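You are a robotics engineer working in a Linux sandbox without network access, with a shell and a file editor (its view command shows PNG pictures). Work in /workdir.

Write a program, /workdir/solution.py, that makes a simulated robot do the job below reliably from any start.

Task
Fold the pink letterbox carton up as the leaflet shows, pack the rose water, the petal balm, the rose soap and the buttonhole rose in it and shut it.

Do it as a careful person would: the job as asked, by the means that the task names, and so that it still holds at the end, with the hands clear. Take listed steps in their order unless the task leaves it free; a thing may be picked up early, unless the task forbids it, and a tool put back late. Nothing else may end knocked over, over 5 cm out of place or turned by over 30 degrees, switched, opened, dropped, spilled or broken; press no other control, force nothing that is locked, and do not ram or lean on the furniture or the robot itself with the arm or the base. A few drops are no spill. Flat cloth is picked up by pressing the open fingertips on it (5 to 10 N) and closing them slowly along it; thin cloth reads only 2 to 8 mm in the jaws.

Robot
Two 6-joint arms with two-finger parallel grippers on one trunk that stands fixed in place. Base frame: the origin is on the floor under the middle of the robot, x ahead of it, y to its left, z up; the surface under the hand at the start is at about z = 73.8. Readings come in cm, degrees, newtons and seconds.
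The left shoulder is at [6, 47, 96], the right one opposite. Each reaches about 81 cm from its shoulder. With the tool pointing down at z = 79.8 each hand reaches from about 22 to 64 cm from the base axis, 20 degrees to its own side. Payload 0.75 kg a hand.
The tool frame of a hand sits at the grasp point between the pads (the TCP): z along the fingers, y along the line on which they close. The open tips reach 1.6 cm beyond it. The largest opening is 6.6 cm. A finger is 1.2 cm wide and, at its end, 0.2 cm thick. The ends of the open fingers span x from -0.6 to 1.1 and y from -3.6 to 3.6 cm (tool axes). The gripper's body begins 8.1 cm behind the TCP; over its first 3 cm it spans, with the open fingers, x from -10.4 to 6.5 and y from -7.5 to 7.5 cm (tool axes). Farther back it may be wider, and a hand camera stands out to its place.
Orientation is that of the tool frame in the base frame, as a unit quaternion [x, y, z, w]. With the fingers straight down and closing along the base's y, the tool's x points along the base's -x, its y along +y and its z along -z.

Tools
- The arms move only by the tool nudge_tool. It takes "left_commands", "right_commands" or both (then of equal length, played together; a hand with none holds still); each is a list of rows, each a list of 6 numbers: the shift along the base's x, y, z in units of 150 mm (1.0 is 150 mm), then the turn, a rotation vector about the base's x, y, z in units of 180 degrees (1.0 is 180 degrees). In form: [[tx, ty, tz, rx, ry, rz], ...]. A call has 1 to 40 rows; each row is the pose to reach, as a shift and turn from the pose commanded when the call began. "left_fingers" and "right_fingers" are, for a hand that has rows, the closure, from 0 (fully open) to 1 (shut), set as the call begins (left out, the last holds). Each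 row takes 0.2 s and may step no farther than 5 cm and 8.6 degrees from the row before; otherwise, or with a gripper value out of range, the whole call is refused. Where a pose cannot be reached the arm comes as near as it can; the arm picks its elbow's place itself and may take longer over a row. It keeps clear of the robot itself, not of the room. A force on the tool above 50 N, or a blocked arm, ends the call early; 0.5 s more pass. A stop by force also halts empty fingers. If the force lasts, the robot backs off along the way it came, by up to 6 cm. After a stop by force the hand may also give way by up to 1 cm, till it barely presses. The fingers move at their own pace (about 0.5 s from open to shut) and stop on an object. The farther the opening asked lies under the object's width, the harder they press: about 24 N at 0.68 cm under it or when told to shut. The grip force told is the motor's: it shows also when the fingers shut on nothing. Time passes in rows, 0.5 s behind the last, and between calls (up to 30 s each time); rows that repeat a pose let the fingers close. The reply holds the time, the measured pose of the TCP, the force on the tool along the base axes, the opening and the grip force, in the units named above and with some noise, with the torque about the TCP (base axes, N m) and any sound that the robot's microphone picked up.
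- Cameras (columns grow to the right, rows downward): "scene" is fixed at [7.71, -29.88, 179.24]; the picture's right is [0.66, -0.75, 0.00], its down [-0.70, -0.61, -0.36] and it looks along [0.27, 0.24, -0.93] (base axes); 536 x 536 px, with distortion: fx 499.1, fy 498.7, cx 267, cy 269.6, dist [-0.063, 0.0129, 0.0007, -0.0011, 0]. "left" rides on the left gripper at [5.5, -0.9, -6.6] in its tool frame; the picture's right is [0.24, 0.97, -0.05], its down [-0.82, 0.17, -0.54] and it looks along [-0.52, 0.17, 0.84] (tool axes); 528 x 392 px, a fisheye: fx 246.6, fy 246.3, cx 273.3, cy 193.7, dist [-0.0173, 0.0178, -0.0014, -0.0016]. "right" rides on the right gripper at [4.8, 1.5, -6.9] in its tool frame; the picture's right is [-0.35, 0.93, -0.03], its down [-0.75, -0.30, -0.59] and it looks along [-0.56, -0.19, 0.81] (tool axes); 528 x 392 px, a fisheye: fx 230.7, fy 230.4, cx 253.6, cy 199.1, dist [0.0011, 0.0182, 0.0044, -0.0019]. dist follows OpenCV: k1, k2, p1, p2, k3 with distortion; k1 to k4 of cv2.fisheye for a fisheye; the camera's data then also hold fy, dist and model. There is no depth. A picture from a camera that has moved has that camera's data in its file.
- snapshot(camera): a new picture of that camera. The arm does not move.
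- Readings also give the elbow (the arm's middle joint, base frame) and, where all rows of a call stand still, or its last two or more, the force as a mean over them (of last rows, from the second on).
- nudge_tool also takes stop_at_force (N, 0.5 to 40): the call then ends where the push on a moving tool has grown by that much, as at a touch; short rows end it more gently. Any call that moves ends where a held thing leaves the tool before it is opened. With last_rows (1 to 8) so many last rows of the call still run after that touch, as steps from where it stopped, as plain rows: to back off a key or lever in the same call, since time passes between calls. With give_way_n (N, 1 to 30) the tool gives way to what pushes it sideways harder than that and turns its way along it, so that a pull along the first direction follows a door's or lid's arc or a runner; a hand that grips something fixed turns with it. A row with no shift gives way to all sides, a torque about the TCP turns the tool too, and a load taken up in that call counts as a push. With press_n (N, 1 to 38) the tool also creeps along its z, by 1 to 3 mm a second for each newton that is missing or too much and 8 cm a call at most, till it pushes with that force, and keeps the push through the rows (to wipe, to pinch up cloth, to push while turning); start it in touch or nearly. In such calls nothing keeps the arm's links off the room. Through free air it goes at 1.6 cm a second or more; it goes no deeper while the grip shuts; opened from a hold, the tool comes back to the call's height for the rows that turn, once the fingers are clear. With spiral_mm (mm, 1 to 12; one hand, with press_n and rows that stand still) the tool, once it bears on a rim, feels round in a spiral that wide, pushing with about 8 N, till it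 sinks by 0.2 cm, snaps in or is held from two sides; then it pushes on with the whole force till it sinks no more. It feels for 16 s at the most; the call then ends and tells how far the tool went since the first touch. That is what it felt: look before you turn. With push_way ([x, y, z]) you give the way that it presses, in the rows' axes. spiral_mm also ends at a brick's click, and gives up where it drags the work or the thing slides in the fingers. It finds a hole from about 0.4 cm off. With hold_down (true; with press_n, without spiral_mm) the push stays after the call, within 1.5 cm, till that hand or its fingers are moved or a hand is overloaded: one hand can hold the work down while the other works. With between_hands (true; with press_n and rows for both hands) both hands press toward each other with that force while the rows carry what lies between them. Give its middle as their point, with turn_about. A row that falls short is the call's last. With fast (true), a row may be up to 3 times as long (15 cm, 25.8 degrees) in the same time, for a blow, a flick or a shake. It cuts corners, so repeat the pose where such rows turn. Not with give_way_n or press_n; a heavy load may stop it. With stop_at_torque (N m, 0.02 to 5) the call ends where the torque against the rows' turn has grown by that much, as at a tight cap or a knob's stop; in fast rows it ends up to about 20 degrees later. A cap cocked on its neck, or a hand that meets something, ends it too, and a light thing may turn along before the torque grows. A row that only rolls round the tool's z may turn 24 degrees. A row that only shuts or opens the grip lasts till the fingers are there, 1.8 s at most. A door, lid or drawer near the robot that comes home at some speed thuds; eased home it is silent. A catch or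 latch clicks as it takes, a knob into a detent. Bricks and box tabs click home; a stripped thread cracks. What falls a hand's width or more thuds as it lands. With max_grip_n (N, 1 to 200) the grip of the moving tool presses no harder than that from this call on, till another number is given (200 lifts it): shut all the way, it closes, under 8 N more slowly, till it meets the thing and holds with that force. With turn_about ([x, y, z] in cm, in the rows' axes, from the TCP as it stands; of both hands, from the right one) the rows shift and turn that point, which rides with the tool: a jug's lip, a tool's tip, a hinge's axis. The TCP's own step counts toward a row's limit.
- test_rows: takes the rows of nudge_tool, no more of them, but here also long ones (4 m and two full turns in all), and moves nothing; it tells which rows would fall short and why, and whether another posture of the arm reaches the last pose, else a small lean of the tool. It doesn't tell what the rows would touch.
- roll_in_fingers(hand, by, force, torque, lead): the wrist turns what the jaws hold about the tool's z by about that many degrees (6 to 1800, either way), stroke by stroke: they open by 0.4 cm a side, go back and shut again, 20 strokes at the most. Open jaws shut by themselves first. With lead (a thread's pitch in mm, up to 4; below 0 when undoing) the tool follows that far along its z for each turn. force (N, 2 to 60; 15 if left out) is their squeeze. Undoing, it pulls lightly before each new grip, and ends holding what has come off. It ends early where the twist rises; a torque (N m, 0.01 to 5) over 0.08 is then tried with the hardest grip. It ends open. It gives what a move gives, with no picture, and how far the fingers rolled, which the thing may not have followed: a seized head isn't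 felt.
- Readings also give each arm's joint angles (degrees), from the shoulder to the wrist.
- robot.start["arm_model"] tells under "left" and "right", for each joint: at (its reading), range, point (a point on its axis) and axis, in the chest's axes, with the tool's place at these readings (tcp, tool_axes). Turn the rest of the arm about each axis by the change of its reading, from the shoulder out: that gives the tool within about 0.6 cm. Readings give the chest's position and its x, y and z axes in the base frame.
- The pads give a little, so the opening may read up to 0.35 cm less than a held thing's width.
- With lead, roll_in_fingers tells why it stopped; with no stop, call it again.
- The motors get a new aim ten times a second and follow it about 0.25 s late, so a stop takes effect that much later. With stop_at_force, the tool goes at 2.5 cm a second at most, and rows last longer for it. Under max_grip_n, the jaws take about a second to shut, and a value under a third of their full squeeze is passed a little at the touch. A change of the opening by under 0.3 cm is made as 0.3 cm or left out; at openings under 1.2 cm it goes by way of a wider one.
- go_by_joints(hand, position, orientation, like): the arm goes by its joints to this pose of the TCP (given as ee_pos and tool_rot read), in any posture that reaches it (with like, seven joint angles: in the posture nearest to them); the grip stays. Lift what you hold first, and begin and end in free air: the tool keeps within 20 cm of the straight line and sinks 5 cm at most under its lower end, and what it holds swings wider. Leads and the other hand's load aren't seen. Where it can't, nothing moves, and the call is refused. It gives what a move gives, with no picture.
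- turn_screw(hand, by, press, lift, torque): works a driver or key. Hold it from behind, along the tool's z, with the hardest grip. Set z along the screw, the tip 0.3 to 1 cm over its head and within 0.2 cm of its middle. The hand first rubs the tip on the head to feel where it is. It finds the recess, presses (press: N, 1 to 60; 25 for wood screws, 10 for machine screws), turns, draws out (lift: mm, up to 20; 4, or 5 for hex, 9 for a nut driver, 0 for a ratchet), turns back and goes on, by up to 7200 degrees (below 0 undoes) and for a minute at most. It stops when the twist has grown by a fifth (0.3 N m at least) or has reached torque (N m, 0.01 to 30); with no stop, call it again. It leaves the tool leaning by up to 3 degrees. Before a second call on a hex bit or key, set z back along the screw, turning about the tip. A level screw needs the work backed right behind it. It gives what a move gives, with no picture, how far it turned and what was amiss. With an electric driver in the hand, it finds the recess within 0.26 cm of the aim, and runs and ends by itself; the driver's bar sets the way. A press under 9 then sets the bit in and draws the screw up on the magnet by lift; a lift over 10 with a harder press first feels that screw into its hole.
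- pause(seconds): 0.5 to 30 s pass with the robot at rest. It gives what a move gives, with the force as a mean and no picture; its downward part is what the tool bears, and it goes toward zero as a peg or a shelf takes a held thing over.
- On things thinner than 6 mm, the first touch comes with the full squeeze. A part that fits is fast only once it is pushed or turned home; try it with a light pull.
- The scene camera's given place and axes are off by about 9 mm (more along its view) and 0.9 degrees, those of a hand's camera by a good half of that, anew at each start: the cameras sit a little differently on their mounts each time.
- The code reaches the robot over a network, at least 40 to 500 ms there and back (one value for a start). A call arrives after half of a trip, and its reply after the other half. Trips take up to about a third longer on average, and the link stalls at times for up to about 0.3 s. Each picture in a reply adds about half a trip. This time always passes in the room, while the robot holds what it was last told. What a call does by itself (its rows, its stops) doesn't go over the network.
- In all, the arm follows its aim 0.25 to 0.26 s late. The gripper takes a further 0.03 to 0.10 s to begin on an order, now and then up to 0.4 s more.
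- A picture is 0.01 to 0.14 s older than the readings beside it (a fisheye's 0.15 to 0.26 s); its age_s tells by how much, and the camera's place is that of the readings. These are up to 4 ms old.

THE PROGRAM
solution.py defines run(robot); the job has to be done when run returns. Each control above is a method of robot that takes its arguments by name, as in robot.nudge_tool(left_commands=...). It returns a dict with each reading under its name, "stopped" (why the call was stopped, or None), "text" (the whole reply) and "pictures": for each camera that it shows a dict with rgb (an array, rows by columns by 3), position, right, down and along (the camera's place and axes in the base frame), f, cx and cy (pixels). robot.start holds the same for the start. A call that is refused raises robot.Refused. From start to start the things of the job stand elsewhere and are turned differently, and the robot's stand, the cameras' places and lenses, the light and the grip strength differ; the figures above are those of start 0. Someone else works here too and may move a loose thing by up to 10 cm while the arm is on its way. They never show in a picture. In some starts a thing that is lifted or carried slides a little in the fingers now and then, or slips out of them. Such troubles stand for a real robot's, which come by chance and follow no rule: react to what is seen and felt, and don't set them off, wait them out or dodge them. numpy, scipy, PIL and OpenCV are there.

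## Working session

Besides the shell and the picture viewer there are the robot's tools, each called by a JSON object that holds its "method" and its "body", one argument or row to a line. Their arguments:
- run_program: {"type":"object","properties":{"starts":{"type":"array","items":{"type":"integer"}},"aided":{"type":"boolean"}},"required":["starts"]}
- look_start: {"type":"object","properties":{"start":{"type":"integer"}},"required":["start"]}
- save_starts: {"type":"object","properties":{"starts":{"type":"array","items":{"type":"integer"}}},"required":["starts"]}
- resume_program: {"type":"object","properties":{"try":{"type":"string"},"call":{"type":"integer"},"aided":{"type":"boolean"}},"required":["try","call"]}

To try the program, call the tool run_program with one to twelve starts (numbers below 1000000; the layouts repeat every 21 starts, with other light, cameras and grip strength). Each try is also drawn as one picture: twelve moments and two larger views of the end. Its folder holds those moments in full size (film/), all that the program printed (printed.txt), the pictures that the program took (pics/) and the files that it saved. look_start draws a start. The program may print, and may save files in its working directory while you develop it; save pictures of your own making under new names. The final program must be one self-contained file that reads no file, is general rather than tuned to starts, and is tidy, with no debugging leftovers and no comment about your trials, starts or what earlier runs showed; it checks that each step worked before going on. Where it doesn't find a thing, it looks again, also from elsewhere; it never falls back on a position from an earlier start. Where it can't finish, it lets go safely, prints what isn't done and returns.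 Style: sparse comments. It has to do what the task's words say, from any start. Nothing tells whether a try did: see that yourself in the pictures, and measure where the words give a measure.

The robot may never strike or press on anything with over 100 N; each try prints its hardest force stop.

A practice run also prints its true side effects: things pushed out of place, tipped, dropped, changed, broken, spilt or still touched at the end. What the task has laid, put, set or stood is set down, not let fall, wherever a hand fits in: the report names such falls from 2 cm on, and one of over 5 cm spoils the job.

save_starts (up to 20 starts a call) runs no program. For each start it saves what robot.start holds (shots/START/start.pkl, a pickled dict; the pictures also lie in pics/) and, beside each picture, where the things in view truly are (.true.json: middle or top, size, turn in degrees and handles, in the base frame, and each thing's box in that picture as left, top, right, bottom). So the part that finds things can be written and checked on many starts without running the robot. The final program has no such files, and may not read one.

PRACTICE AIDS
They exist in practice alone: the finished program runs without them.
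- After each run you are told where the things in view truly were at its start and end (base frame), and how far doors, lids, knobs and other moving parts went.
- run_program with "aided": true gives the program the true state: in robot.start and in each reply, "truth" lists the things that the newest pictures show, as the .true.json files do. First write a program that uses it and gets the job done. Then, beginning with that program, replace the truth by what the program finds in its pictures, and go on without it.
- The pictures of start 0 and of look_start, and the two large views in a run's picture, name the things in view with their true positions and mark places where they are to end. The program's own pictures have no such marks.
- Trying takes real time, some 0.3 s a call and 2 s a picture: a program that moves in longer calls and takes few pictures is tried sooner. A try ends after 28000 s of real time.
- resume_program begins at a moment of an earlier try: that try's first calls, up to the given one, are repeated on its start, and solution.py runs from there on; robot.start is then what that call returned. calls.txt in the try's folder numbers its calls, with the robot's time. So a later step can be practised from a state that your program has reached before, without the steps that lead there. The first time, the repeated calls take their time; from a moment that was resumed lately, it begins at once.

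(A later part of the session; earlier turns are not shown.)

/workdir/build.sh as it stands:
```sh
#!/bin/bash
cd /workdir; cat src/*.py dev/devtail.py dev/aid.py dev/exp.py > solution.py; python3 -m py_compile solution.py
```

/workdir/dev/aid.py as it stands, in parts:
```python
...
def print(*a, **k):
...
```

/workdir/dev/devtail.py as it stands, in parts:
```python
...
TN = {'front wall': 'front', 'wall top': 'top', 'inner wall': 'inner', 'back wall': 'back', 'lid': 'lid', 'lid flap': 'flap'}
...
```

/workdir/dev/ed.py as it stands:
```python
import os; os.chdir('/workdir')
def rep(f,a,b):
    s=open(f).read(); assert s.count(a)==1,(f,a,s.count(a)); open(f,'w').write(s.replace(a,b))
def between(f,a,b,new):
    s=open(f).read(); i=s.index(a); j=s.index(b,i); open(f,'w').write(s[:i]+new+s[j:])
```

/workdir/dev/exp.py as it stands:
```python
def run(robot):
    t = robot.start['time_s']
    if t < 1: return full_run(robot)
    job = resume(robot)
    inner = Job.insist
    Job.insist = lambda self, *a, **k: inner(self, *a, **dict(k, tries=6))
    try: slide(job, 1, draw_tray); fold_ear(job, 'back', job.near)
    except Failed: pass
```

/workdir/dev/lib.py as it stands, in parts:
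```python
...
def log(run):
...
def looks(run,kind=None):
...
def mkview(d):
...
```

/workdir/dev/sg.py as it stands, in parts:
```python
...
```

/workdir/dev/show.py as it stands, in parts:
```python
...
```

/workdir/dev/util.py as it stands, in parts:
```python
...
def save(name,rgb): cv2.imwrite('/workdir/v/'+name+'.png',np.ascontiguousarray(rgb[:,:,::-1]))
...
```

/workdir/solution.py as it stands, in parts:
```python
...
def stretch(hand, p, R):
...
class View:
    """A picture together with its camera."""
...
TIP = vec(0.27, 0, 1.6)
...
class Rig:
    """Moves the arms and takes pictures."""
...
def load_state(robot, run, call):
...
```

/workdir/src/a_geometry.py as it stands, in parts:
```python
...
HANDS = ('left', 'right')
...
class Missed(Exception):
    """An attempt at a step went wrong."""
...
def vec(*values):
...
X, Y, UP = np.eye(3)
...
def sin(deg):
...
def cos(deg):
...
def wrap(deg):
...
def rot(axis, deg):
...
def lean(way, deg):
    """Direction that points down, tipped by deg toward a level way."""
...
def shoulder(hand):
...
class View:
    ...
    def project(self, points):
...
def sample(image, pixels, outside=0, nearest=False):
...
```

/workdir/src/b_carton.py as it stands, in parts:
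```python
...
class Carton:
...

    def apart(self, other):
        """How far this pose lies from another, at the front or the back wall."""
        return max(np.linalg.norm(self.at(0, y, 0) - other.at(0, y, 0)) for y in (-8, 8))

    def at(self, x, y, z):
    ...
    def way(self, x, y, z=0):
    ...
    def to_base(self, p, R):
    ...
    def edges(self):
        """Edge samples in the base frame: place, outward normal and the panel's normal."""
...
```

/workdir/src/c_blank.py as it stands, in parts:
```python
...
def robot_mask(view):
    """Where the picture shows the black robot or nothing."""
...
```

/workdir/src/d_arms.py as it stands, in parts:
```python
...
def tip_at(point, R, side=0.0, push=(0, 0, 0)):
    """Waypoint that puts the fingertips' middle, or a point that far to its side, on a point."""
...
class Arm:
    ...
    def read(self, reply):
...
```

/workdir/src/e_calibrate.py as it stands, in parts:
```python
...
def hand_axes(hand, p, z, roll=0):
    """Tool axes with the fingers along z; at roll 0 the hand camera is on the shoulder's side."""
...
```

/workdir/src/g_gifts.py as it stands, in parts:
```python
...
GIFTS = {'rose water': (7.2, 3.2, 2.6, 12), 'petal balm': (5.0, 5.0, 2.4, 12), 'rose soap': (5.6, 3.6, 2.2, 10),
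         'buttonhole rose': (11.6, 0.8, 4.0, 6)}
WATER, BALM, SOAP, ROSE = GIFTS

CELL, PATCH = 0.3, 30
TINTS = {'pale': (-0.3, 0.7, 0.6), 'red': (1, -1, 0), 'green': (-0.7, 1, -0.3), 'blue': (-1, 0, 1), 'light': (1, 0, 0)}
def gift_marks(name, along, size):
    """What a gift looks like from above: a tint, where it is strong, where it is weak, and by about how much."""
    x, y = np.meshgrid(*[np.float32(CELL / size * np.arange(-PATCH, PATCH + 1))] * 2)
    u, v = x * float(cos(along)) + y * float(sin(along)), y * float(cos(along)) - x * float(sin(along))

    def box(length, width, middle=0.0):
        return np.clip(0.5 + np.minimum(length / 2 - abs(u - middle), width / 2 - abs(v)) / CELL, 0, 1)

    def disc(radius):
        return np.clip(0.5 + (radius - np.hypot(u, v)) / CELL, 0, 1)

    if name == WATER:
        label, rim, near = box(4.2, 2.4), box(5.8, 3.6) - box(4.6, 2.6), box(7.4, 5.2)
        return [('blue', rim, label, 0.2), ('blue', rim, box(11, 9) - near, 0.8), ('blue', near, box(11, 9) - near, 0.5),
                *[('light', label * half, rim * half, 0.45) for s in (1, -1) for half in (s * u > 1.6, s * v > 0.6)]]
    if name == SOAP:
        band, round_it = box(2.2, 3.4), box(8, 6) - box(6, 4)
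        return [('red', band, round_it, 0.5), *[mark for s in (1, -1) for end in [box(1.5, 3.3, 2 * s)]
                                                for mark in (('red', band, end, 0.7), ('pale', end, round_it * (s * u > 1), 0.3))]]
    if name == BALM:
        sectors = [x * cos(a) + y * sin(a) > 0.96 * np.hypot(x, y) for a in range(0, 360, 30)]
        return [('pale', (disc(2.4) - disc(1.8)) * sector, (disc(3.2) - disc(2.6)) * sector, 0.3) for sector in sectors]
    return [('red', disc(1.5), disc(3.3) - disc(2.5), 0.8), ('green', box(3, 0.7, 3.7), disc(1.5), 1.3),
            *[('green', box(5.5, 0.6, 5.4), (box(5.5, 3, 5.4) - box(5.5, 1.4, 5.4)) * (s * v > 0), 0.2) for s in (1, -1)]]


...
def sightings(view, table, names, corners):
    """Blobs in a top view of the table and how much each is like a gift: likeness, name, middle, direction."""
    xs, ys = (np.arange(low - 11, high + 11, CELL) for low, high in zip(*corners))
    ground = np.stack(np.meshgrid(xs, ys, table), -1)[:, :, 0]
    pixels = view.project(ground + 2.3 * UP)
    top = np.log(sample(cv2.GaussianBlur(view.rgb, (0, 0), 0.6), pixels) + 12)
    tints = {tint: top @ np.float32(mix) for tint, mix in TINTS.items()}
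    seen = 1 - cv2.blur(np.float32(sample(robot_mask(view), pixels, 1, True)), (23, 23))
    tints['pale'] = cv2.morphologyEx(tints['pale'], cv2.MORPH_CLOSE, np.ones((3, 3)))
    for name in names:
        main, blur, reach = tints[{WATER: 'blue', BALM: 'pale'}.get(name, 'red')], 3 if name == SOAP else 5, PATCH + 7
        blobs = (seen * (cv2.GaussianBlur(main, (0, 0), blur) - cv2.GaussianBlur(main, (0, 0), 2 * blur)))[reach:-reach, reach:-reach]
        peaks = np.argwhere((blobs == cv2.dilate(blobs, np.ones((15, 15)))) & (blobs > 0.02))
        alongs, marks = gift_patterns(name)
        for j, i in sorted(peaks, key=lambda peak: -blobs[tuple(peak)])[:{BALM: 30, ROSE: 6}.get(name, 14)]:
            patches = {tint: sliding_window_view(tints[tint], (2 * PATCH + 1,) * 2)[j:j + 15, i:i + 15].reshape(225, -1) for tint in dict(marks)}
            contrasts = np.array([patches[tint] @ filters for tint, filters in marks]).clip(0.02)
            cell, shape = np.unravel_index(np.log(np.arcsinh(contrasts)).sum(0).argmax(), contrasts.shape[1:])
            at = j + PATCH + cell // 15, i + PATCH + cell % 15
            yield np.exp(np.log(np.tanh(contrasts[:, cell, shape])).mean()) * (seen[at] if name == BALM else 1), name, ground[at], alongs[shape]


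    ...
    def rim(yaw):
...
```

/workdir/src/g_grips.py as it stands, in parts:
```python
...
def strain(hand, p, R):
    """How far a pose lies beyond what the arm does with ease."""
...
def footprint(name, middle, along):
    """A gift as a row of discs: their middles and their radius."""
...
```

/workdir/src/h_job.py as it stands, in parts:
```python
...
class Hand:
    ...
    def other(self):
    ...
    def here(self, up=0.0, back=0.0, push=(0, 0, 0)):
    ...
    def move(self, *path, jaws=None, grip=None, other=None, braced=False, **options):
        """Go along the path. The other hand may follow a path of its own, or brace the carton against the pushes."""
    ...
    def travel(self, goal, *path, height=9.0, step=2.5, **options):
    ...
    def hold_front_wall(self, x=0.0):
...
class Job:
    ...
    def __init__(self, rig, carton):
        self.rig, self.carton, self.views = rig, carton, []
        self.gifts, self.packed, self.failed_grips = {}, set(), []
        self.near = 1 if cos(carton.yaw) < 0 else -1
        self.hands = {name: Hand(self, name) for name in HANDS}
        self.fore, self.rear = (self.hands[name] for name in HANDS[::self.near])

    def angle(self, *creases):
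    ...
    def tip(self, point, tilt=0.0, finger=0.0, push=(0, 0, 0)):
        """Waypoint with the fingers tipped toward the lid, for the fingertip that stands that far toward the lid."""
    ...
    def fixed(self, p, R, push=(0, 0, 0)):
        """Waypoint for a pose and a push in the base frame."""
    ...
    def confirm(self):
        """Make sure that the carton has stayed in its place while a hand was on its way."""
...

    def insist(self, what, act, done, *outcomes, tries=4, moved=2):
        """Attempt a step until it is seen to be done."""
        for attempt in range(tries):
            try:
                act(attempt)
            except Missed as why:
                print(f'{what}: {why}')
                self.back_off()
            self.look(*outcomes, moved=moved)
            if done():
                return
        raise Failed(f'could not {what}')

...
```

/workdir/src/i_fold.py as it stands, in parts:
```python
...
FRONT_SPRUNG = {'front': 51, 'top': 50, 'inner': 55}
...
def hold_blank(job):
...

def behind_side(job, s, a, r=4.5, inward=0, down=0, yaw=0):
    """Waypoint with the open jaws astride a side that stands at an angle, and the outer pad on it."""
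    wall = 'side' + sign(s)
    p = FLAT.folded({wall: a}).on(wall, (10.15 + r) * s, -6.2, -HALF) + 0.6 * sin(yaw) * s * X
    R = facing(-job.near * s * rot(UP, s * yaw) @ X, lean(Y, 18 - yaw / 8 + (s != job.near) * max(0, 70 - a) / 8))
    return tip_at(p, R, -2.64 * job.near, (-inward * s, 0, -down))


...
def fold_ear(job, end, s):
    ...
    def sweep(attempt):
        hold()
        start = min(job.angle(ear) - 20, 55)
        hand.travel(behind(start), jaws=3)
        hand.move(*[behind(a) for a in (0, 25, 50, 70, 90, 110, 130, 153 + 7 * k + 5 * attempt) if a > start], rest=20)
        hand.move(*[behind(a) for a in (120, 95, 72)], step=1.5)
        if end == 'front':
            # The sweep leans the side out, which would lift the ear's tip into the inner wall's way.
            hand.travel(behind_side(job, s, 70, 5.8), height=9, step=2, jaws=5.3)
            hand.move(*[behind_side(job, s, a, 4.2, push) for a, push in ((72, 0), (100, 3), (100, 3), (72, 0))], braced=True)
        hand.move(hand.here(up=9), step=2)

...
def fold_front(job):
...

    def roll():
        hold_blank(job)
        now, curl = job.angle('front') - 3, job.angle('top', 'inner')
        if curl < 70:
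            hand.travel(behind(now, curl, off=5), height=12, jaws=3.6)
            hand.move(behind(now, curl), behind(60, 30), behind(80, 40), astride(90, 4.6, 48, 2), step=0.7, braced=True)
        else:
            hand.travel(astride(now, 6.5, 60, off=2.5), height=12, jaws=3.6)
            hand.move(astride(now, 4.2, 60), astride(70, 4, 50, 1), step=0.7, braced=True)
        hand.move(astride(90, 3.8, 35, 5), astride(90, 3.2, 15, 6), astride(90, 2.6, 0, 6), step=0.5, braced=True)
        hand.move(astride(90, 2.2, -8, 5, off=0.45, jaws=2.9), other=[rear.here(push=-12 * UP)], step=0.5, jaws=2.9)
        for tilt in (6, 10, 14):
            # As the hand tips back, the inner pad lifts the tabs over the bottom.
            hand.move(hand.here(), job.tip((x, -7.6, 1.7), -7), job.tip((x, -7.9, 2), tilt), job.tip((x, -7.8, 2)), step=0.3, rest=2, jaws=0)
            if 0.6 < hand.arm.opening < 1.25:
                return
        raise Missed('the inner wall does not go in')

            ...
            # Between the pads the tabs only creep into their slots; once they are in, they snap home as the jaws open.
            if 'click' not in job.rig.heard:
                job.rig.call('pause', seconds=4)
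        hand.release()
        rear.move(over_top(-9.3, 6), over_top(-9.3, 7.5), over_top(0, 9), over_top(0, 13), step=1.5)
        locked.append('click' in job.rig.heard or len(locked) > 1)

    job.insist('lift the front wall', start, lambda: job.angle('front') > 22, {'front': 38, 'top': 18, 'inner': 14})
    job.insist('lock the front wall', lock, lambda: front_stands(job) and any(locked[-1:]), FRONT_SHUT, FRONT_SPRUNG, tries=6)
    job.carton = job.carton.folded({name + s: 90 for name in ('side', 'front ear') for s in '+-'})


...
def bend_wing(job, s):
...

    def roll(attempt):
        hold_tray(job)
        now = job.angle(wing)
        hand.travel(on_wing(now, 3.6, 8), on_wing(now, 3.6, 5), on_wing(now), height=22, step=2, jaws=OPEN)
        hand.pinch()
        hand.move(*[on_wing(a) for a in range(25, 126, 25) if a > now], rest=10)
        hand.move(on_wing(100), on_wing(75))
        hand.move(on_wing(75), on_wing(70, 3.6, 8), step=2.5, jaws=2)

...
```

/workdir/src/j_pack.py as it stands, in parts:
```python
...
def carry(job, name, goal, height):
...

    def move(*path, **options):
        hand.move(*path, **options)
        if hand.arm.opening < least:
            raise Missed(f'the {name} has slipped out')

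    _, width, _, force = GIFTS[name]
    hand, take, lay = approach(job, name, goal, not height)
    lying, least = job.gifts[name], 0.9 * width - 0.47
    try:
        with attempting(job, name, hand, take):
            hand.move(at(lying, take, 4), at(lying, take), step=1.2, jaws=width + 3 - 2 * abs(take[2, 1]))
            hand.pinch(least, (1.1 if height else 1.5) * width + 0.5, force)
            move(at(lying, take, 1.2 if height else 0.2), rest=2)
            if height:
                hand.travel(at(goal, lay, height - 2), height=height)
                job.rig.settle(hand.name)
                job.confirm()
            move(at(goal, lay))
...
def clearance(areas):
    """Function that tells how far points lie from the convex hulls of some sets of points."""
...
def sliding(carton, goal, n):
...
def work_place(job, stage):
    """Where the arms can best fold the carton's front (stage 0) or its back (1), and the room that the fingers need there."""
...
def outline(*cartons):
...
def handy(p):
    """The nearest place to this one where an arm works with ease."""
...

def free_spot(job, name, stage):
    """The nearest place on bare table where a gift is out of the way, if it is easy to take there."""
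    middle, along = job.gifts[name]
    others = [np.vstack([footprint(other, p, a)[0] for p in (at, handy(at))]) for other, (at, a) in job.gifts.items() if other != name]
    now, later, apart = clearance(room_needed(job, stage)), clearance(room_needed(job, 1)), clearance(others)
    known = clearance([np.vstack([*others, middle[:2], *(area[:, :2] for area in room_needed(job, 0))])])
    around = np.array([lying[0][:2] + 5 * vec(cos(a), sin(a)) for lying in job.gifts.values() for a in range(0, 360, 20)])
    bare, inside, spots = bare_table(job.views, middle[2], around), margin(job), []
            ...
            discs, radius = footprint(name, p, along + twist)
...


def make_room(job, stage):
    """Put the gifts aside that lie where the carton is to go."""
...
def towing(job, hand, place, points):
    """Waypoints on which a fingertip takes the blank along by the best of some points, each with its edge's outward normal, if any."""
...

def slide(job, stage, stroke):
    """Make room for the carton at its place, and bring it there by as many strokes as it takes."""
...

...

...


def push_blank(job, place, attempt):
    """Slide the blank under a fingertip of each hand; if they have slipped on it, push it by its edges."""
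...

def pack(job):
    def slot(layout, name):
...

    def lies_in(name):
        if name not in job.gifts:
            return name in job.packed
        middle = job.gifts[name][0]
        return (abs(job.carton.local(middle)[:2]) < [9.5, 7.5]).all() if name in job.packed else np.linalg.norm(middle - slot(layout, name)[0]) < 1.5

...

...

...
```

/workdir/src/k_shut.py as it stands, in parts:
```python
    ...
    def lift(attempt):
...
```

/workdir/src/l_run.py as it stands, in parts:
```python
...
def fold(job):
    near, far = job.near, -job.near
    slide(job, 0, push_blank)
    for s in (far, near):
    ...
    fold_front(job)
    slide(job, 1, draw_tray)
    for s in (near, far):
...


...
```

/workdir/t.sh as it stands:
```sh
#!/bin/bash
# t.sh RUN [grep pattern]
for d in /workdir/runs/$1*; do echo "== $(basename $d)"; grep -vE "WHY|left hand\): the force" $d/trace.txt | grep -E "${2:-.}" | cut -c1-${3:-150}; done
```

```bash
cd /workdir/dev; export OMP_NUM_THREADS=1 OPENBLAS_NUM_THREADS=1; python3 sg.py 101_start216 331 340 right balm | grep -v snaps | cut -c1-220; ../t.sh 101_start225 'stand|front' 110 | grep -v stopped; cat > q2.py <<'E'
from lib import *
T={}
for n,name,last,arms,t in log('101_start225'):
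    T.update(t)
    if n in (160,174,175,176,197,260,272,276,277,278): print(n,{TN[k]:round(v['now']) for k,v in t.items() if k in TN and ('side' in TN[k] or 'front' in TN[k] or TN[k] in('top','inner'))})
ims=[]
for d in looks('101_start229'):
    if d['kind']=='close' and d['name']==BALM:
        v=mkview(d['views'][0]); t=d['truth']
        s=sorted([x for x in sightings(v,t[0][2],GIFTS,(d['prior']-13,d['prior']+13))],key=lambda s:-s[0])[:4]
        print(d['n'],d['prior'].round(1),t[0].round(1),[(round(float(x[0]),2),x[1][-4:],x[2][:2].round(1).tolist()) for x in s])
        if len(ims)<1: ims.append(v.rgb.astype(np.uint8))
for d in looks('101_start225'):
    if d['kind']=='track' and d['n'] in (173,188): ims.append(d['views'][1]['rgb'])
save('vp',np.hstack(ims))
E
python3 q2.py; K='x' python3 show.py 101_start230 152 159 left | grep -v snaps | cut -c1-150; ../t.sh 101_start230 'stand|front e' 110 | grep -v stopped
```

```text
331 nudge tip [ 29.4 -45.3  30.1] e [-0.4  0.1  0.6] z [ 0.02 -0.   -1.  ] y [-0.01  1.   -0.  ] F [6. 1. 3.] o6.57 g0.0 [27.4, -35.7, 76.1] -78.0 0 
332 nudge tip [ 28.8 -35.2   7.5] e [0.1 0.1 0.1] z [-0.37 -0.14 -0.92] y [-0.35  0.94  0.  ] F [2. 0. 3.] o6.57 g0.2 [27.4, -35.7, 76.1] -78.0 0 
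334 nudge tip [ 27.5 -35.7   0.7] e [0.2 0.1 0. ] z [-0.38 -0.13 -0.92] y [-0.35  0.94  0.01] F [3. 1. 3.] o6.57 g0.1 [27.4, -35.7, 76.1] -78.0 0 
335 nudge tip [ 27.5 -35.7   0.7] e [ 0.2  0.1 -0. ] z [-0.38 -0.13 -0.92] y [-0.35  0.94  0.01] F [2. 0. 4.] o4.71 g9.6 [27.4, -35.6, 76.1] -78.0 0 
336 nudge tip [ 27.6 -35.5   2.2] e [0.3 0.2 0.3] z [-0.37 -0.13 -0.92] y [-0.34  0.94  0.  ] F [ 6.  3. -7.] o4.71 g10.0 [27.5, -35.5, 77.6] -79.0 1 
337 nudge tip [ 27.9 -34.6   8.7] e [-14.  -36.5  -0.4] z [-0.35 -0.15 -0.92] y [-0.44  0.9   0.02] F [ 0.  0. -1.] o2.91 g0.1 [27.5, -33.8, 77.2] -128.0 87 STOP
338 go_by tip [ 27.9 -34.6   8.7] e [0. 0. 0.] z [-0.35 -0.15 -0.92] y [-0.44  0.9   0.02] F [-0.  0. -0.] o1.41 g0.2 [27.5, -33.8, 77.2] -128.0 87 
339 nudge tip [ 27.9 -34.6   8.7] e [0. 0. 0.] z [-0.35 -0.15 -0.92] y [-0.44  0.9   0.02] F [-0.  2. -1.] o0.0 g3.1 [27.5, -33.8, 77.2] -128.0 87 
340 nudge tip [ 27.9 -34.6   8.7] e [0. 0. 0.] z [-0.35 -0.15 -0.92] y [-0.44  0.9   0.02] F [-0.  1. -2.] o2.01 g0.0 [27.5, -33.8, 77.2] -128.0 87 
== 101_start225
233s stand a side u [114] c41.6,4.6 y180 be-=-38 fe-=-29 side-=92 a0.68 
302s stand a side u [139] c41.6,4.6 y180 be+=-41 fe+=-32 side+=93 a0.58 
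326s fold a front e [149] c41.7,4.4 y-180 fe+=94 side+=94 a0.57 
355s fold a front e [160] c41.5,4.5 y-179 fe-=85 side-=92 a0.57 
392s lift the front [173] c41.5,4.6 y-179 front=41 inner=5 side-=89 top=25 a0.59 
416s lock the front [188] c41.9,4.2 y180 front=51 inner=8 top=37 a0.52 
447s lock the front [209] c42.3,4.0 y178 front=51 inner=9 top=39 a0.53 
478s lock the front [230] c42.7,3.9 y177 front=52 inner=9 top=40 a0.56 
509s lock the front [251] c43.0,3.7 y176 front=52 inner=9 top=40 a0.52 
540s lock the front [272] c43.5,3.6 y174 front=51 inner=9 fe+=88 side+=91 top=40 a0.50 
583s lock the front [294] c44.0,3.6 y173 front=90 inner=85 fe-=90 top=94 a0.58 
174 {'side+': 94, 'side-': 89, 'inner': 5, 'front': 41, 'top': 25, 'front ear-': 86}
175 {'side+': 94, 'side-': 88, 'inner': 11, 'front': 91, 'top': 49, 'front ear-': 91}
176 {'side+': 94, 'side-': 88, 'inner': 22, 'front': 90, 'top': 69, 'front ear-': 91}
197 {'side+': 94, 'side-': 88, 'inner': 22, 'front': 90, 'top': 70, 'front ear-': 90}
260 {'side+': 94, 'side-': 88, 'inner': 22, 'front': 90, 'top': 70, 'front ear-': 90}
277 {'side+': 91, 'side-': 88, 'inner': 9, 'front': 51, 'top': 40, 'front ear-': 86}
278 {'side+': 91, 'side-': 88, 'inner': 9, 'front': 51, 'top': 40, 'front ear-': 86}
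66 [51.5 26.8] [51.4 27.  74.9] [(0.36, 'balm', [66.2, 24.7]), (0.29, 'ater', [51.2, 26.8]), (0.26, 'soap', [47.9, 27.7]), (0.25, 'balm', [64.7, 11.8])]
78 [51.5 26.8] [51.4 27.  74.9] [(0.46, 'balm', [54.5, 17.2]), (0.4, 'balm', [66.2, 25.3]), (0.26, 'balm', [65.3, 12.4]), (0.26, 'ater', [51.2, 26.8])]
90 [51.5 26.8] [51.4 27.  74.9] [(0.97, 'balm', [51.5, 27.1]), (0.37, 'balm', [59.6, 22.3]), (0.35, 'ater', [41.9, 36.7]), (0.3, 'ater', [51.2, 26.8])]
357 [53.9 34. ] [53.9 34.  74.9] [(0.4, 'balm', [68.6, 25.9]), (0.32, 'balm', [60.2, 30.4]), (0.3, 'ater', [67.4, 25.9]), (0.3, 'ater', [53.9, 34.3])]
369 [53.9 34. ] [53.9 34.  74.9] [(0.96, 'balm', [53.9, 34.0]), (0.34, 'balm', [68.0, 25.6]), (0.3, 'ater', [67.7, 25.9]), (0.28, 'balm', [49.7, 28.9])]
152 nudge | l tip[ 9.3 -6.   4.6] e[-0.2  0.2  0.4] tilt18 F[-7.  6. -4.] o5.35 g0.1 t0  
153 nudge | l tip[ 9.4 -6.1 11.6] e[-0.2  0.1  0.4] tilt18 F[ 1. -1. -6.] o5.35 g0.0 t0  
157 nudge | l tip[ 12.1 -10.3   1.2] e[-0.1  0.3  0.1] tilt8 F[-2.  3.  3.] o3.04 g0.1 t0  
158 nudge | l tip[ 5.9 -8.7  1.5] e[-1.9 -5.4 -0.2] tilt14 F[-4.  4.  0.] o3.8 g0.1 t0  STOP
159 nudge | l tip[ 6.1 -8.9  1.4] e[ 0.1 -0.1 -0.1] tilt13 F[-3.  1. -1.] o3.53 g0.0 t0  
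== 101_start230
284s stand a side u [131] c42.8,7.2 y-179 be-=-37 fe-=-28 side-=91 a0.68 
354s stand a side u [156] c42.9,7.2 y-179 be+=-40 fe+=-32 side+=92 a0.59 
377s fold a front e [170] c42.9,7.2 y-179 fe+=18 side+=90 a0.48 
410s fold a front e [186] c42.9,7.3 y-179 fe+=88 side+=92 a0.58 
441s fold a front e [197] c42.8,7.4 y-179 fe-=86 side-=92 a0.54 
```

View /workdir/v/vp.png

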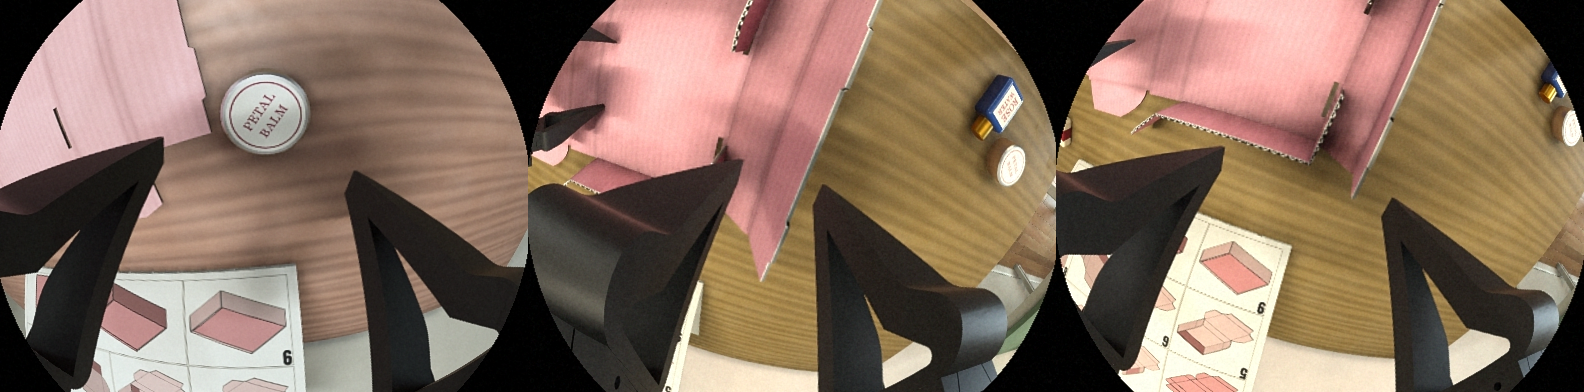

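```bash
cd /workdir/dev; export OMP_NUM_THREADS=1 OPENBLAS_NUM_THREADS=1; cat > q3.py <<'E'
from lib import *
import re
inv={v:k for k,v in TN.items()}
for d in sorted(glob.glob('/workdir/runs/098_*')+glob.glob('/workdir/runs/101_*')):
    run=os.path.basename(d); tx=open(d+'/trace.txt').read()
    ears=re.findall(r'fold a front e \[(\d+)\].*fe([+-])',tx); locks=re.findall(r'lock the front \[(\d+)\]',tx); lift=re.findall(r'lift the front \[(\d+)\]',tx)
    if not lift: continue
    L={n:t for n,_,_,_,t in log(run)}; s=run[-3:]
    for n,sg in ears[-2:]:
        k=inv['side'+sg]; s+=f' | {sg} '+' '.join(f"{L[m][k]['now']:.0f}" if k in L.get(m,{}) else '--' for m in [int(n)-9,int(n)-7,int(n)-6,int(n)-4,int(n)-2,int(lift[-1])-2,int(lift[-1])+2])
    print(s,'locks',len(locks))
E
python3 q3.py; K='side+' python3 show.py 101_start225 258 280 left | grep -v snaps | cut -c1-130
```

```text
107 | + 93 90 86 92 -- -- 88 | - 89 84 84 91 -- -- 88 locks 1
109 | + 92 85 85 92 -- -- 87 | - 88 85 85 92 -- -- 88 locks 1
113 | - 93 86 85 92 -- -- 88 | + 89 82 82 92 -- -- 88 locks 1
114 | + 93 87 86 92 -- -- 89 | - 89 84 84 92 -- -- 87 locks 1
115 | + 93 86 86 92 -- -- 89 | - 89 84 84 92 -- -- 89 locks 1
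116 | + 93 86 85 92 -- -- 88 | - 89 82 82 92 -- -- 89 locks 1
117 | + 93 86 85 92 -- -- 89 | - 90 84 84 92 -- -- 90 locks 1
118 | + 93 88 87 92 -- -- 90 | - 88 84 84 92 -- -- 88 locks 1
119 | + 93 88 86 92 -- -- 88 | - 88 86 86 92 -- -- 88 locks 1
122 | + 92 88 86 92 -- -- 88 | - 87 85 85 91 -- -- 88 locks 2
123 | + 93 87 86 92 -- -- 90 | - 89 82 82 92 -- -- 89 locks 1
116 | + 93 90 87 92 -- -- 88 | - 88 84 84 92 -- -- 89 locks 1
210 | + 93 89 86 92 -- -- 88 | - 89 84 84 92 -- -- 88 locks 1
211 | + 93 89 87 92 -- -- 88 | - 89 82 82 92 -- -- 88 locks 1
213 | + 93 90 87 92 -- -- 87 | - 88 84 84 92 -- -- 89 locks 1
215 | + 93 86 84 92 -- -- 88 | - 90 82 82 92 -- -- 87 locks 1
216 | - 93 87 84 92 -- -- 89 | + 90 84 84 92 -- -- 88 locks 1
217 | - 93 90 87 92 -- -- 87 | + 92 84 84 92 -- -- 88 locks 1
225 | + 93 94 94 94 -- -- 94 | - 92 82 82 92 -- -- 88 locks 6
226 | + 93 90 88 92 -- -- 88 | - 90 84 84 92 -- -- 88 locks 1
229 | + 93 86 85 92 -- -- 90 | - 89 84 84 92 -- -- 90 locks 1
230 | + 90 84 84 92 -- -- 92 | - 91 85 85 92 -- -- 90 locks 1
258 nudge | l tip[ -6.4 -17.8   5.8] e[-0.  -0.1 -0. ] tilt48 F[ 5. -1.  2.] o3.6 g0.1 t0 side+=94 
259 nudge | l tip[-6.7 -7.2  5.8] e[-0.  -0.3 -0.2] tilt48 F[12. -7.  7.] o3.66 g1.7 t0 side+=94 
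260 nudge | l tip[-6.6 -7.2  5.8] e[-0.5 -0.6  3.1] tilt1 F[-8.  5.  5.] o3.54 g0.0 t0 side+=94 STOP
261 nudge | l tip[-6.7 -7.1  5.8] e[-0.   0.1 -0. ] tilt1 F[-12.   8.   6.] o3.24 g0.0 t0 side+=94 
262 nudge | l tip[-6.7 -7.1  5.9] e[0.  0.  0.1] tilt2 F[-13.   8.   2.] o3.21 g0.0 t0 side+=94 
263 nudge | l tip[-6.9 -7.3  5.9] e[-0.2 -0.3  0.1] tilt2 F[-8.  2.  1.] o6.57 g0.0 t0 side+=94 
264 nudge | l tip[-5.9 -7.4 13.3] e[ 0.7 -0.3 -2.5] tilt1 F[-3.  2. -3.] o6.6 g0.1 t0 side+=91 
265 go_by | l tip[-4.1 -8.7 13.4] e[ 2.5 -1.5 -2.4] tilt-0 F[-15.   9.   1.] o6.6 g0.0 t0 side+=91 
266 nudge | l tip[-4.1 -8.7 13.4] e[ 0.3 -0.1 -2.7] tilt-0 F[-15.  10.   1.] o6.6 g0.1 t0 side+=91 
267 nudge | l tip[-4.1 -8.7 13.4] e[ 0.3 -0.1 -2.7] tilt-0 F[-15.  10.  -0.] o6.6 g0.1 t0 side+=91 
268 nudge | l tip[-4.1 -8.7 13.4] e[ 0.3 -0.1 -2.7] tilt-0 F[-15.  10.   0.] o6.6 g0.0 t0 side+=91 
269 go_by | l tip[-4.1 -8.7 13.4] e[ 0.3 -0.1 -2.7] tilt-0 F[-14.  10.  -1.] o6.6 g0.1 t0 side+=91 
273 nudge | l tip[-4.1 -8.7 13.4] e[ 0.3 -0.1 -2.7] tilt-0 F[-15.  10.  -1.] o6.6 g0.1 t0 side+=91 
277 nudge | l tip[-4.1 -8.7 13.4] e[ 0.3 -0.1 -2.7] tilt-0 F[-15.   9.   0.] o6.6 g0.0 t0 side+=91 
278 nudge | l tip[-4.1 -8.7 13.4] e[ 0.3 -0.1 -2.7] tilt-0 F[-16.  10.   0.] o6.6 g0.1 t0 side+=91 
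279 nudge | l tip[ -6.6 -18.    5.7] e[ 0.  -0.2 -0.1] tilt48 F[ 9. -1.  2.] o3.6 g0.2 t0 side+=91 
280 nudge | l tip[-6.9 -7.5  6. ] e[-0.1 -0.4 -0.1] tilt48 F[ 8. -5.  4.] o3.6 g0.4 t0 side+=91 
```

```bash
cd /workdir && python3 - <<'E'
import sys; sys.path.insert(0,'/workdir/dev')
from ed import *
# sides
rep('src/i_fold.py','''def behind_side(job, s, a, r=4.5, inward=0, down=0, yaw=0):
    """Waypoint with the open jaws astride a side that stands at an angle, and the outer pad on it."""''',
'''def behind_side(job, s, a, r=4.5, inward=0, down=0, yaw=0):
    """Waypoint with the open jaws astride a side that stands at an angle; the outer pad is on it, unless the push is outward."""''')
rep('src/i_fold.py','''    return tip_at(p, R, -2.64 * job.near, (-inward * s, 0, -down))
''','''    return tip_at(p, R, (2.36 if inward < 0 else -2.64) * job.near, (-inward * s, 0, -down))


def square_side(job, s):
    """Rock a side out and in, so that its ear's tip neither sticks in a slot nor rises into the inner wall's way."""
    hand = job.fore
    hand.travel(behind_side(job, s, 70, 5.8), height=9, step=2, jaws=5.3)
    hand.move(*[behind_side(job, s, a, 4.2, push) for a, push in ((72, 0), (84, -0.5), (72, 0), (100, 3), (100, 3), (72, 0))], braced=True)
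''')
rep('src/i_fold.py','''            # The sweep leans the side out, which would lift the ear's tip into the inner wall's way.
            hand.travel(behind_side(job, s, 70, 5.8), height=9, step=2, jaws=5.3)
            hand.move(*[behind_side(job, s, a, 4.2, push) for a, push in ((72, 0), (100, 3), (100, 3), (72, 0))], braced=True)
''','''            square_side(job, s)
''')
rep('src/i_fold.py','''    def roll():
        hold_blank(job)
        now, curl = job.angle('front') - 3, job.angle('top', 'inner')
        if curl < 70:
''','''    def roll(attempt):
        hold_blank(job)
        now, curl = job.angle('front') - 3, job.angle('top', 'inner')
        if curl < 70:
            for s in (1, -1) * bool(attempt):
                hand.travel(behind_side(job, s, 80, 13), height=13, jaws=5.3)
                square_side(job, s)
''')
rep('src/i_fold.py','            roll()\n','            roll(attempt)\n')
rep('src/i_fold.py','FRONT_SHUT, FRONT_SPRUNG, tries=6)','FRONT_SHUT, FRONT_SPRUNG)')
rep('src/h_job.py','*outcomes, tries=4, moved=2):\n        """Attempt a step until it is seen to be done."""','*outcomes, tries=7, moved=2):\n        """Attempt a step, ever more firmly, until it is seen to be done."""')
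rep('src/h_job.py','act(attempt)','act(min(attempt, 3))')
# slide
s=open('src/j_pack.py').read()
a,b=s.index('def slide('),s.index('def pack(')
s=s[:a]+'''def push_blank(job, place, by_edges):
    """Slide the flat blank with a fingertip of each hand."""
    def on_face(*points):
        return [(vec(x * job.near, y, 0.35), 0 * UP) for x, y in points]

    def on_edge(*points):
        return [(vec(s * x, y, 0.07), vec(s * cos(a), sin(a), 0)) for x, y, a in points for s in (1, -1)]

    if by_edges:
        points = (on_edge((0, -19.3, -90), (9.7, -17, 0), (12.6, -13.8, -90), (15.45, -4, 0)),
                  on_edge((0, 33.2, 90), (8.6, 31, 15), (12, 27.1, 69), (14.2, 22.5, 0), (14.8, 12.8, 27)))
    else:
        points = on_face((0, -6), (-8, -5), (8, -5)), on_face((-4, 27), (-8, 25), (-8, 17), (-6, 14))
    fore, rear = (towing(job, hand, place, spots) for hand, spots in zip((job.fore, job.rear), points))
    job.rear.travel(rear[0], step=4, height=12, jaws=0)
    job.fore.travel(fore[0], step=4, height=12, jaws=0)
    job.confirm()
    job.fore.move(*fore[1:], other=rear[1:])
    halfway, job.carton = sliding(job.carton, place, 2)[1:]
    job.fore.move(job.fore.here(up=8), job.tip((0, -17, 12), 10), other=[job.rear.here(up=10)], step=3)
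    job.carton = halfway


def draw_tray(job, place):
    """Slide the carton by its front wall."""
    hand = job.fore
    hand.hold_front_wall()
    hand.move(*[job.fixed(*c.to_base(*hand.here()[:2])) for c in sliding(job.carton, place, 6)], step=0.6, rest=3)
    job.carton = place


def slide(job, stage):
    """Make room for the carton at its place and bring it there; where the fingertips slip on its face, they push its edges."""
    place, gaps = work_place(job, stage)[0], []

    def stroke(_):
        gaps.append(job.carton.apart(place, (-6, 27)))
        if stage:
            draw_tray(job, place)
        else:
            push_blank(job, place, by_edges=len(gaps) % 4 and any(after > 0.6 * before for before, after in zip(gaps, gaps[1:])))

    def there():
        return (abs(job.carton.origin - place.origin)[:2] < [0.8, 1.5]).all() and abs(wrap(job.carton.yaw - place.yaw)) < 2.5

    make_room(job, stage)
    if not there():
        job.insist('slide the carton into reach', stroke, there, tries=20, moved=12)


'''+s[b:]
open('src/j_pack.py','w').write(s)
rep('src/l_run.py','slide(job, 0, push_blank)','slide(job, 0)')
rep('src/l_run.py','slide(job, 1, draw_tray)','slide(job, 1)')
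rep('src/b_carton.py','''    def apart(self, other):
        """How far this pose lies from another, at the front or the back wall."""
        return max(np.linalg.norm(self.at(0, y, 0) - other.at(0, y, 0)) for y in (-8, 8))''','''    def apart(self, other, at=(-8, 8)):
        """How far this pose lies from another, at some places along the carton's length."""
        return max(np.linalg.norm(self.at(0, y, 0) - other.at(0, y, 0)) for y in at)''')
E
grep -l 'carton has been moved' runs/*/trace.txt; grep -c 'slipped out\|pack: stopped\|room: stopped' runs/09[4-9]*/trace.txt runs/10*/trace.txt | grep -v ':0'
cd dev; export OMP_NUM_THREADS=1 OPENBLAS_NUM_THREADS=1; cat > q4.py <<'E'
from lib import *
ims=[]
def tops(v,p):
    xs,ys=(np.arange(c-8,c+8,CELL) for c in p[:2])
    g=np.stack(np.meshgrid(xs,ys,p[2]),-1)[:,:,0]; px=v.project(g+2.3*UP)
    top=sample(v.rgb,px); m=sample(robot_mask(v),px,1,True); pale=np.log(top+12)@np.float32(TINTS['pale'])
    top[m>0,1]=200
    pale=np.clip(128+(pale-np.median(pale))*200,0,255)
    return np.vstack([cv2.resize(top.astype(np.uint8),(220,220)),cv2.resize(np.dstack([pale]*3).astype(np.uint8),(220,220))])
for d in looks('101_start229'):
    if d['kind']=='close' and d['name']==BALM and d['n'] in (66,357): ims.append(tops(mkview(d['views'][0]),d['truth'][0]))
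keep=[]
for d in looks('101_start216'):
    if d['kind']=='gifts' and d['n']==347:
        for k in (0,2): ims.append(tops(mkview(d['views'][k]),d['truth'][BALM][0]))
        keep=d
pickle.dump(keep,open('/workdir/v/rim.pkl','wb'))
save('vp',np.hstack(ims))
E
python3 q4.py
```

```text
runs/085_start3/trace.txt
runs/085_start5/trace.txt
runs/085_start6/trace.txt
runs/101_start216/trace.txt:1
```

View /workdir/v/vp.png

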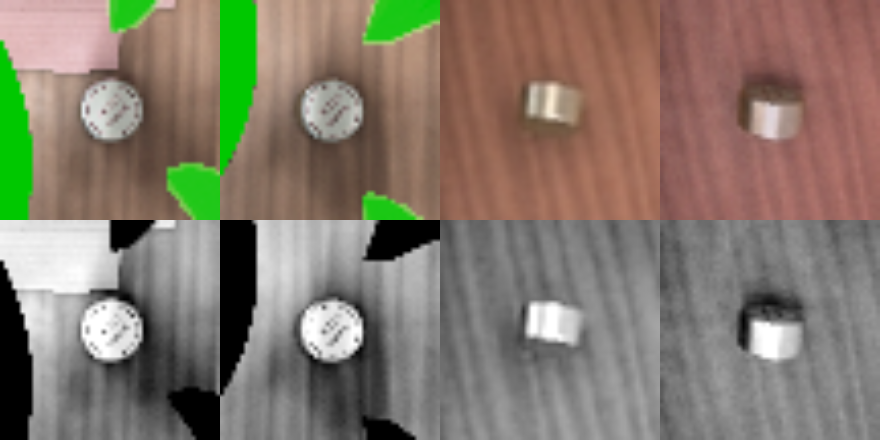

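```bash
cd /workdir && python3 - <<'E'
import sys; sys.path.insert(0,'/workdir/dev')
from ed import *
rep('src/g_gifts.py','WATER, BALM, SOAP, ROSE = GIFTS\n',"WATER, BALM, SOAP, ROSE = GIFTS\nON_RIM = 'petal balm on its rim'\n")
rep('src/g_gifts.py','''    if name == BALM:
        sectors''','''    if name == ON_RIM:
        return [('pale', box(3.4, 2.2), (box(7, 4.8) - box(5, 3)) * half, 0.3) for s in (1, -1) for half in (s * u > 2.5, s * v > 1.5)]
    if name == BALM:
        sectors''')
rep('src/g_gifts.py',"tints[{WATER: 'blue', BALM: 'pale'}.get(name, 'red')], 3 if name == SOAP else 5, PATCH + 7","tints[{WATER: 'blue', SOAP: 'red', ROSE: 'red'}.get(name, 'pale')], 5 if name in (WATER, ROSE) else 3, PATCH + 7")
rep('src/j_pack.py','''def free_spot(''','''def lay_flat(job):
    """Tip the balm over if it has come to stand on its rim near where it was last taken."""
    middle = job.taken[BALM]
    likeness, _, at, along = max(sightings(job.views[0], middle[2], [ON_RIM], (middle[:2] - 12, middle[:2] + 12)),
                                 key=lambda s: s[0] * all(np.linalg.norm(s[2] - p) > 4 for p, _ in job.gifts.values()), default=[0] * 4)
    if likeness > 0.8:
        clear = clearance([outline(job.carton)] + [footprint(name, *lying)[0] for name, lying in job.gifts.items()])
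        way = max((rot(UP, along + a) @ X for a in (90, -90)),
                  key=lambda way: min(6, clear((at + 5 * way)[None, :2])) - np.linalg.norm(handy(at) - at - way))
        hand = job.hands[min(HANDS, key=lambda hand: np.linalg.norm(at - shoulder(hand)))]
        R = min((hand_axes(hand.name, at, lean(at - shoulder(hand.name), tilt)) for tilt in (0, -20, 20, 40)),
                key=lambda R: strain(hand.name, at + 5 * UP, R))
        hand.travel(job.fixed(*tip_at(at - 4 * way + 4 * UP, R)), height=14, step=4, jaws=0)
        hand.move(*[job.fixed(*tip_at(at + 2 * way + height * UP, R)) for height in (4, 12)], step=0.5)


def free_spot(''')
rep('src/j_pack.py','''        if name not in job.gifts:
            raise Missed(f'the {name} is not to be seen')''','''        if name not in job.gifts:
            if name == BALM and name in job.taken:
                lay_flat(job)
            raise Missed(f'the {name} is not to be seen lying flat')''')
rep('src/j_pack.py','''    lying, least = job.gifts[name], 0.9 * width - 0.47
''','''    lying, least = job.gifts[name], 0.9 * width - 0.47
    job.taken[name] = lying[0]
''')
rep('src/h_job.py','self.gifts, self.packed, self.failed_grips = {}, set(), []','self.gifts, self.taken, self.packed, self.failed_grips = {}, {}, set(), []')
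E
cd dev; export OMP_NUM_THREADS=1 OPENBLAS_NUM_THREADS=1; cat > q5.py <<'E'
import sys
from lib import *
part=int(sys.argv[1])
if part==0:
    d=pickle.load(open('/workdir/v/rim.pkl','rb')); p=d['truth'][BALM][0]
    print('rim',p.round(1),[(round(float(x[0]),2),x[2][:2].round(1).tolist(),x[3]) for x in sorted(sightings(mkview(d['views'][0]),p[2],[ON_RIM],((20,-70),(70,70))),key=lambda s:-s[0])[:7]])
out=[];out2=[]
for r in sorted(glob.glob('/workdir/runs/098_*')+glob.glob('/workdir/runs/101_*'))[part::2]:
    first=True
    for d in looks(os.path.basename(r)):
        if d['kind']=='close' and d['name']==BALM and not r.endswith('098_start116'):
            t=d['truth'][0]; s=max(sightings(mkview(d['views'][0]),t[2],[BALM],(d['prior']-13,d['prior']+13)),key=lambda s:s[0])
            out.append(f'{r[-3:]}:{s[0]:.2f}/{np.linalg.norm(s[2]-t):.1f}')
        if d['kind']=='gifts' and first and d['truth'] and BALM in d['truth']:
            first=False; t=d['truth'][BALM][0]; s=max(sightings(mkview(d['views'][0]),t[2],[BALM],((16, -78), (86, 78))),key=lambda s:s[0])
            out2.append(f'{r[-3:]}:{s[0]:.2f}/{np.linalg.norm(s[2]-t):.1f}')
print('close',*out);print('scene',*out2)
E
(timeout 100 python3 q5.py 0 & timeout 100 python3 q5.py 1; wait)
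```

```text
close 109:0.92/0.3 109:0.95/0.1 114:0.99/0.5 114:0.99/0.5 118:1.00/0.2 118:0.99/0.2 123:0.99/0.2 210:1.00/0.2 210:0.99/0.4 213:0.99/0.2 213:0.98/0.4 216:0.99/0.1 225:0.99/0.3 229:0.96/0.2 229:0.93/0.2 229:0.97/0.2 229:0.97/0.0 229:0.96/0.0
scene 109:0.92/0.1 114:0.96/0.2 116:0.99/0.0 118:0.99/0.1 120:0.97/0.5 123:0.98/0.1 210:0.99/0.2 213:0.99/0.2 216:0.98/0.1 225:0.99/0.3 229:0.96/0.2
rim [ 27.5 -33.4  74.9] [(1.0, [28.5, 67.5], 92), (0.99, [28.5, 35.1], 132), (0.98, [32.1, 37.2], 108), (0.97, [27.3, -33.9], 8), (0.97, [48.3, 3.3], 100), (0.94, [29.4, 60.0], 96), (0.93, [68.4, 60.3], 68)]
close 107:0.97/0.1 107:0.98/0.1 113:0.90/0.5 113:0.85/0.1 115:0.92/0.4 117:0.98/0.4 117:0.98/0.3 119:0.95/0.4 119:0.95/1.1 122:0.95/0.4 122:0.94/0.3 116:0.99/0.1 211:0.96/0.6 211:1.00/0.4 211:0.99/0.6 215:0.97/0.2 215:0.90/0.3 217:0.98/0.3 217:0.97/0.3 217:0.97/0.3 226:0.99/0.2 226:0.99/0.1 230:0.99/0.3
scene 107:0.97/0.1 113:0.96/0.3 115:0.99/0.1 117:0.92/0.4 119:0.96/0.4 122:0.95/0.1 116:0.99/0.1 211:0.99/0.5 215:0.98/0.4 217:0.96/0.3 226:0.99/0.2 230:0.99/0.3
```

```bash
cd /workdir && python3 - <<'E'
import sys; sys.path.insert(0,'/workdir/dev')
from ed import *
between('src/j_pack.py','def lay_flat(','def free_spot(','''def lay_flat(job):
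    """Tip the balm over if it has come to stand on its rim near where it was last taken."""
    middle = job.taken[BALM]
    clear = clearance([outline(job.carton)] + [footprint(name, *lying)[0] for name, lying in job.gifts.items()])
    seen = [(at, along) for likeness, _, at, along in sightings(job.views[0], middle[2], [ON_RIM], (middle[:2] - 12, middle[:2] + 12))
            if likeness > 0.85 and clear(at[None, :2]) > 3]
    if not seen:
        return
    at, along = min(seen, key=lambda s: np.linalg.norm(s[0] - middle))
    way = max((rot(UP, along + a) @ X for a in (90, -90)),
              key=lambda way: min(6, clear((at + 5 * way)[None, :2])) - np.linalg.norm(handy(at) - at - way))
    hand = job.hands[min(HANDS, key=lambda hand: np.linalg.norm(at - shoulder(hand)))]
    R = min((hand_axes(hand.name, at, lean(at - shoulder(hand.name), tilt)) for tilt in (0, -20, 20, 40)),
            key=lambda R: strain(hand.name, at + 5 * UP, R))
    hand.travel(job.fixed(*tip_at(at - 4 * way + 4 * UP, R)), height=14, step=4, jaws=0)
    hand.move(*[job.fixed(*tip_at(at + 2 * way + height * UP, R)) for height in (4, 12)], step=0.5)


''')
open('dev/exp.py','w').write('run = full_run\n')
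E
./build.sh; cd dev; export OMP_NUM_THREADS=1 OPENBLAS_NUM_THREADS=1; cat > q6.py <<'E'
import os; os.chdir('/tmp')
exec(open('/workdir/solution.py').read())
import builtins
P=builtins.print
job=load_state(None,'101_start216',283)
d=pickle.load(open('/workdir/v/rim.pkl','rb'))
def mk(x):
    v=View.__new__(View); v.__dict__.update(x); v.rgb=v.rgb.astype(np.float32); return v
job.views=[mk(x) for x in d['views']]; job.gifts=d['found']; job.taken={BALM:vec(27.5,-35.3,74.9)}
def fake(self,paths,**k):
    for h,path in paths.items():
        if h==job.fore.name: P(h,[(w[0]+w[1]@TIP).round(1).tolist() for w in path][-6:], round(max(stretch(h,*w[:2]) for w in path),1))
        self.arms[h].aim=path[-1][:2]
Rig.move=fake
lay_flat(job)
for run,n in (('101_start216',None),('101_start230',None)):
    n=sorted(int(f.split('ck_')[1][:-4]) for f in glob.glob(f'/workdir/runs/{run}/ck_*'))[7]
    job=load_state(None,run,n); P(job.carton.origin,job.carton.yaw)
    for s in (1,-1): job.fore.travel(behind_side(job, s, 80, 13), height=13, jaws=5.3); square_side(job,s)
E
python3 q6.py
```

```text
right [[42.8, 0.1, 87.4], [37.8, -12.7, 87.3], [32.9, -25.4, 87.4], [27.9, -38.0, 87.5], [27.9, -38.0, 78.9]] 53.8
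right [[27.0, -32.0, 78.9], [27.0, -32.0, 86.9]] 35.2
[43.49 -6.96 74.92] 357.70119786638634
right [[43.4, -13.2, 87.9], [45.8, -13.2, 87.9], [48.2, -13.3, 87.9], [50.7, -13.4, 87.9], [53.1, -13.6, 87.8], [53.1, -13.6, 87.8]] 55.2
right [[53.1, -13.6, 87.8], [52.9, -13.5, 82.5], [52.9, -13.5, 80.5]] 55.2
right [[52.2, -13.5, 79.0], [56.3, -13.7, 79.2], [52.2, -13.5, 79.0], [50.2, -13.4, 79.2], [50.2, -13.4, 79.2], [52.2, -13.5, 79.0]] 56.7
right [[42.5, -13.1, 87.2], [40.1, -13.1, 87.3], [37.8, -13.0, 87.5], [35.6, -12.9, 87.7], [33.3, -12.8, 87.8], [33.3, -12.8, 87.8]] 54.1
right [[33.3, -12.8, 87.8], [33.6, -12.8, 82.3], [33.6, -12.8, 80.5]] 40.8
right [[34.3, -12.8, 79.0], [30.2, -12.6, 79.2], [34.3, -12.8, 79.0], [36.3, -12.9, 79.2], [36.3, -12.9, 79.2], [34.3, -12.8, 79.0]] 41.1
[43.15  7.77 74.69] 180.62511846474823
left [[34.1, 13.7, 87.8], [33.2, 13.9, 87.6], [33.2, 13.9, 87.6]] 40.7
left [[33.2, 13.9, 87.6], [33.5, 13.9, 82.1], [33.5, 13.9, 80.2]] 40.0
left [[34.1, 13.9, 78.8], [30.0, 13.8, 79.0], [34.1, 13.9, 78.8], [36.2, 13.9, 79.0], [36.2, 13.9, 79.0], [34.1, 13.9, 78.8]] 40.4
left [[43.3, 14.0, 86.8], [45.6, 14.0, 87.0], [48.1, 14.0, 87.2], [50.5, 14.0, 87.4], [53.0, 14.1, 87.6], [53.0, 14.1, 87.6]] 55.0
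left [[53.0, 14.1, 87.6], [52.7, 14.1, 82.3], [52.7, 14.1, 80.2]] 55.0
left [[52.0, 14.1, 78.8], [56.2, 14.1, 79.0], [52.0, 14.1, 78.8], [50.0, 14.0, 79.0], [50.0, 14.0, 79.0], [52.0, 14.1, 78.8]] 56.5
```

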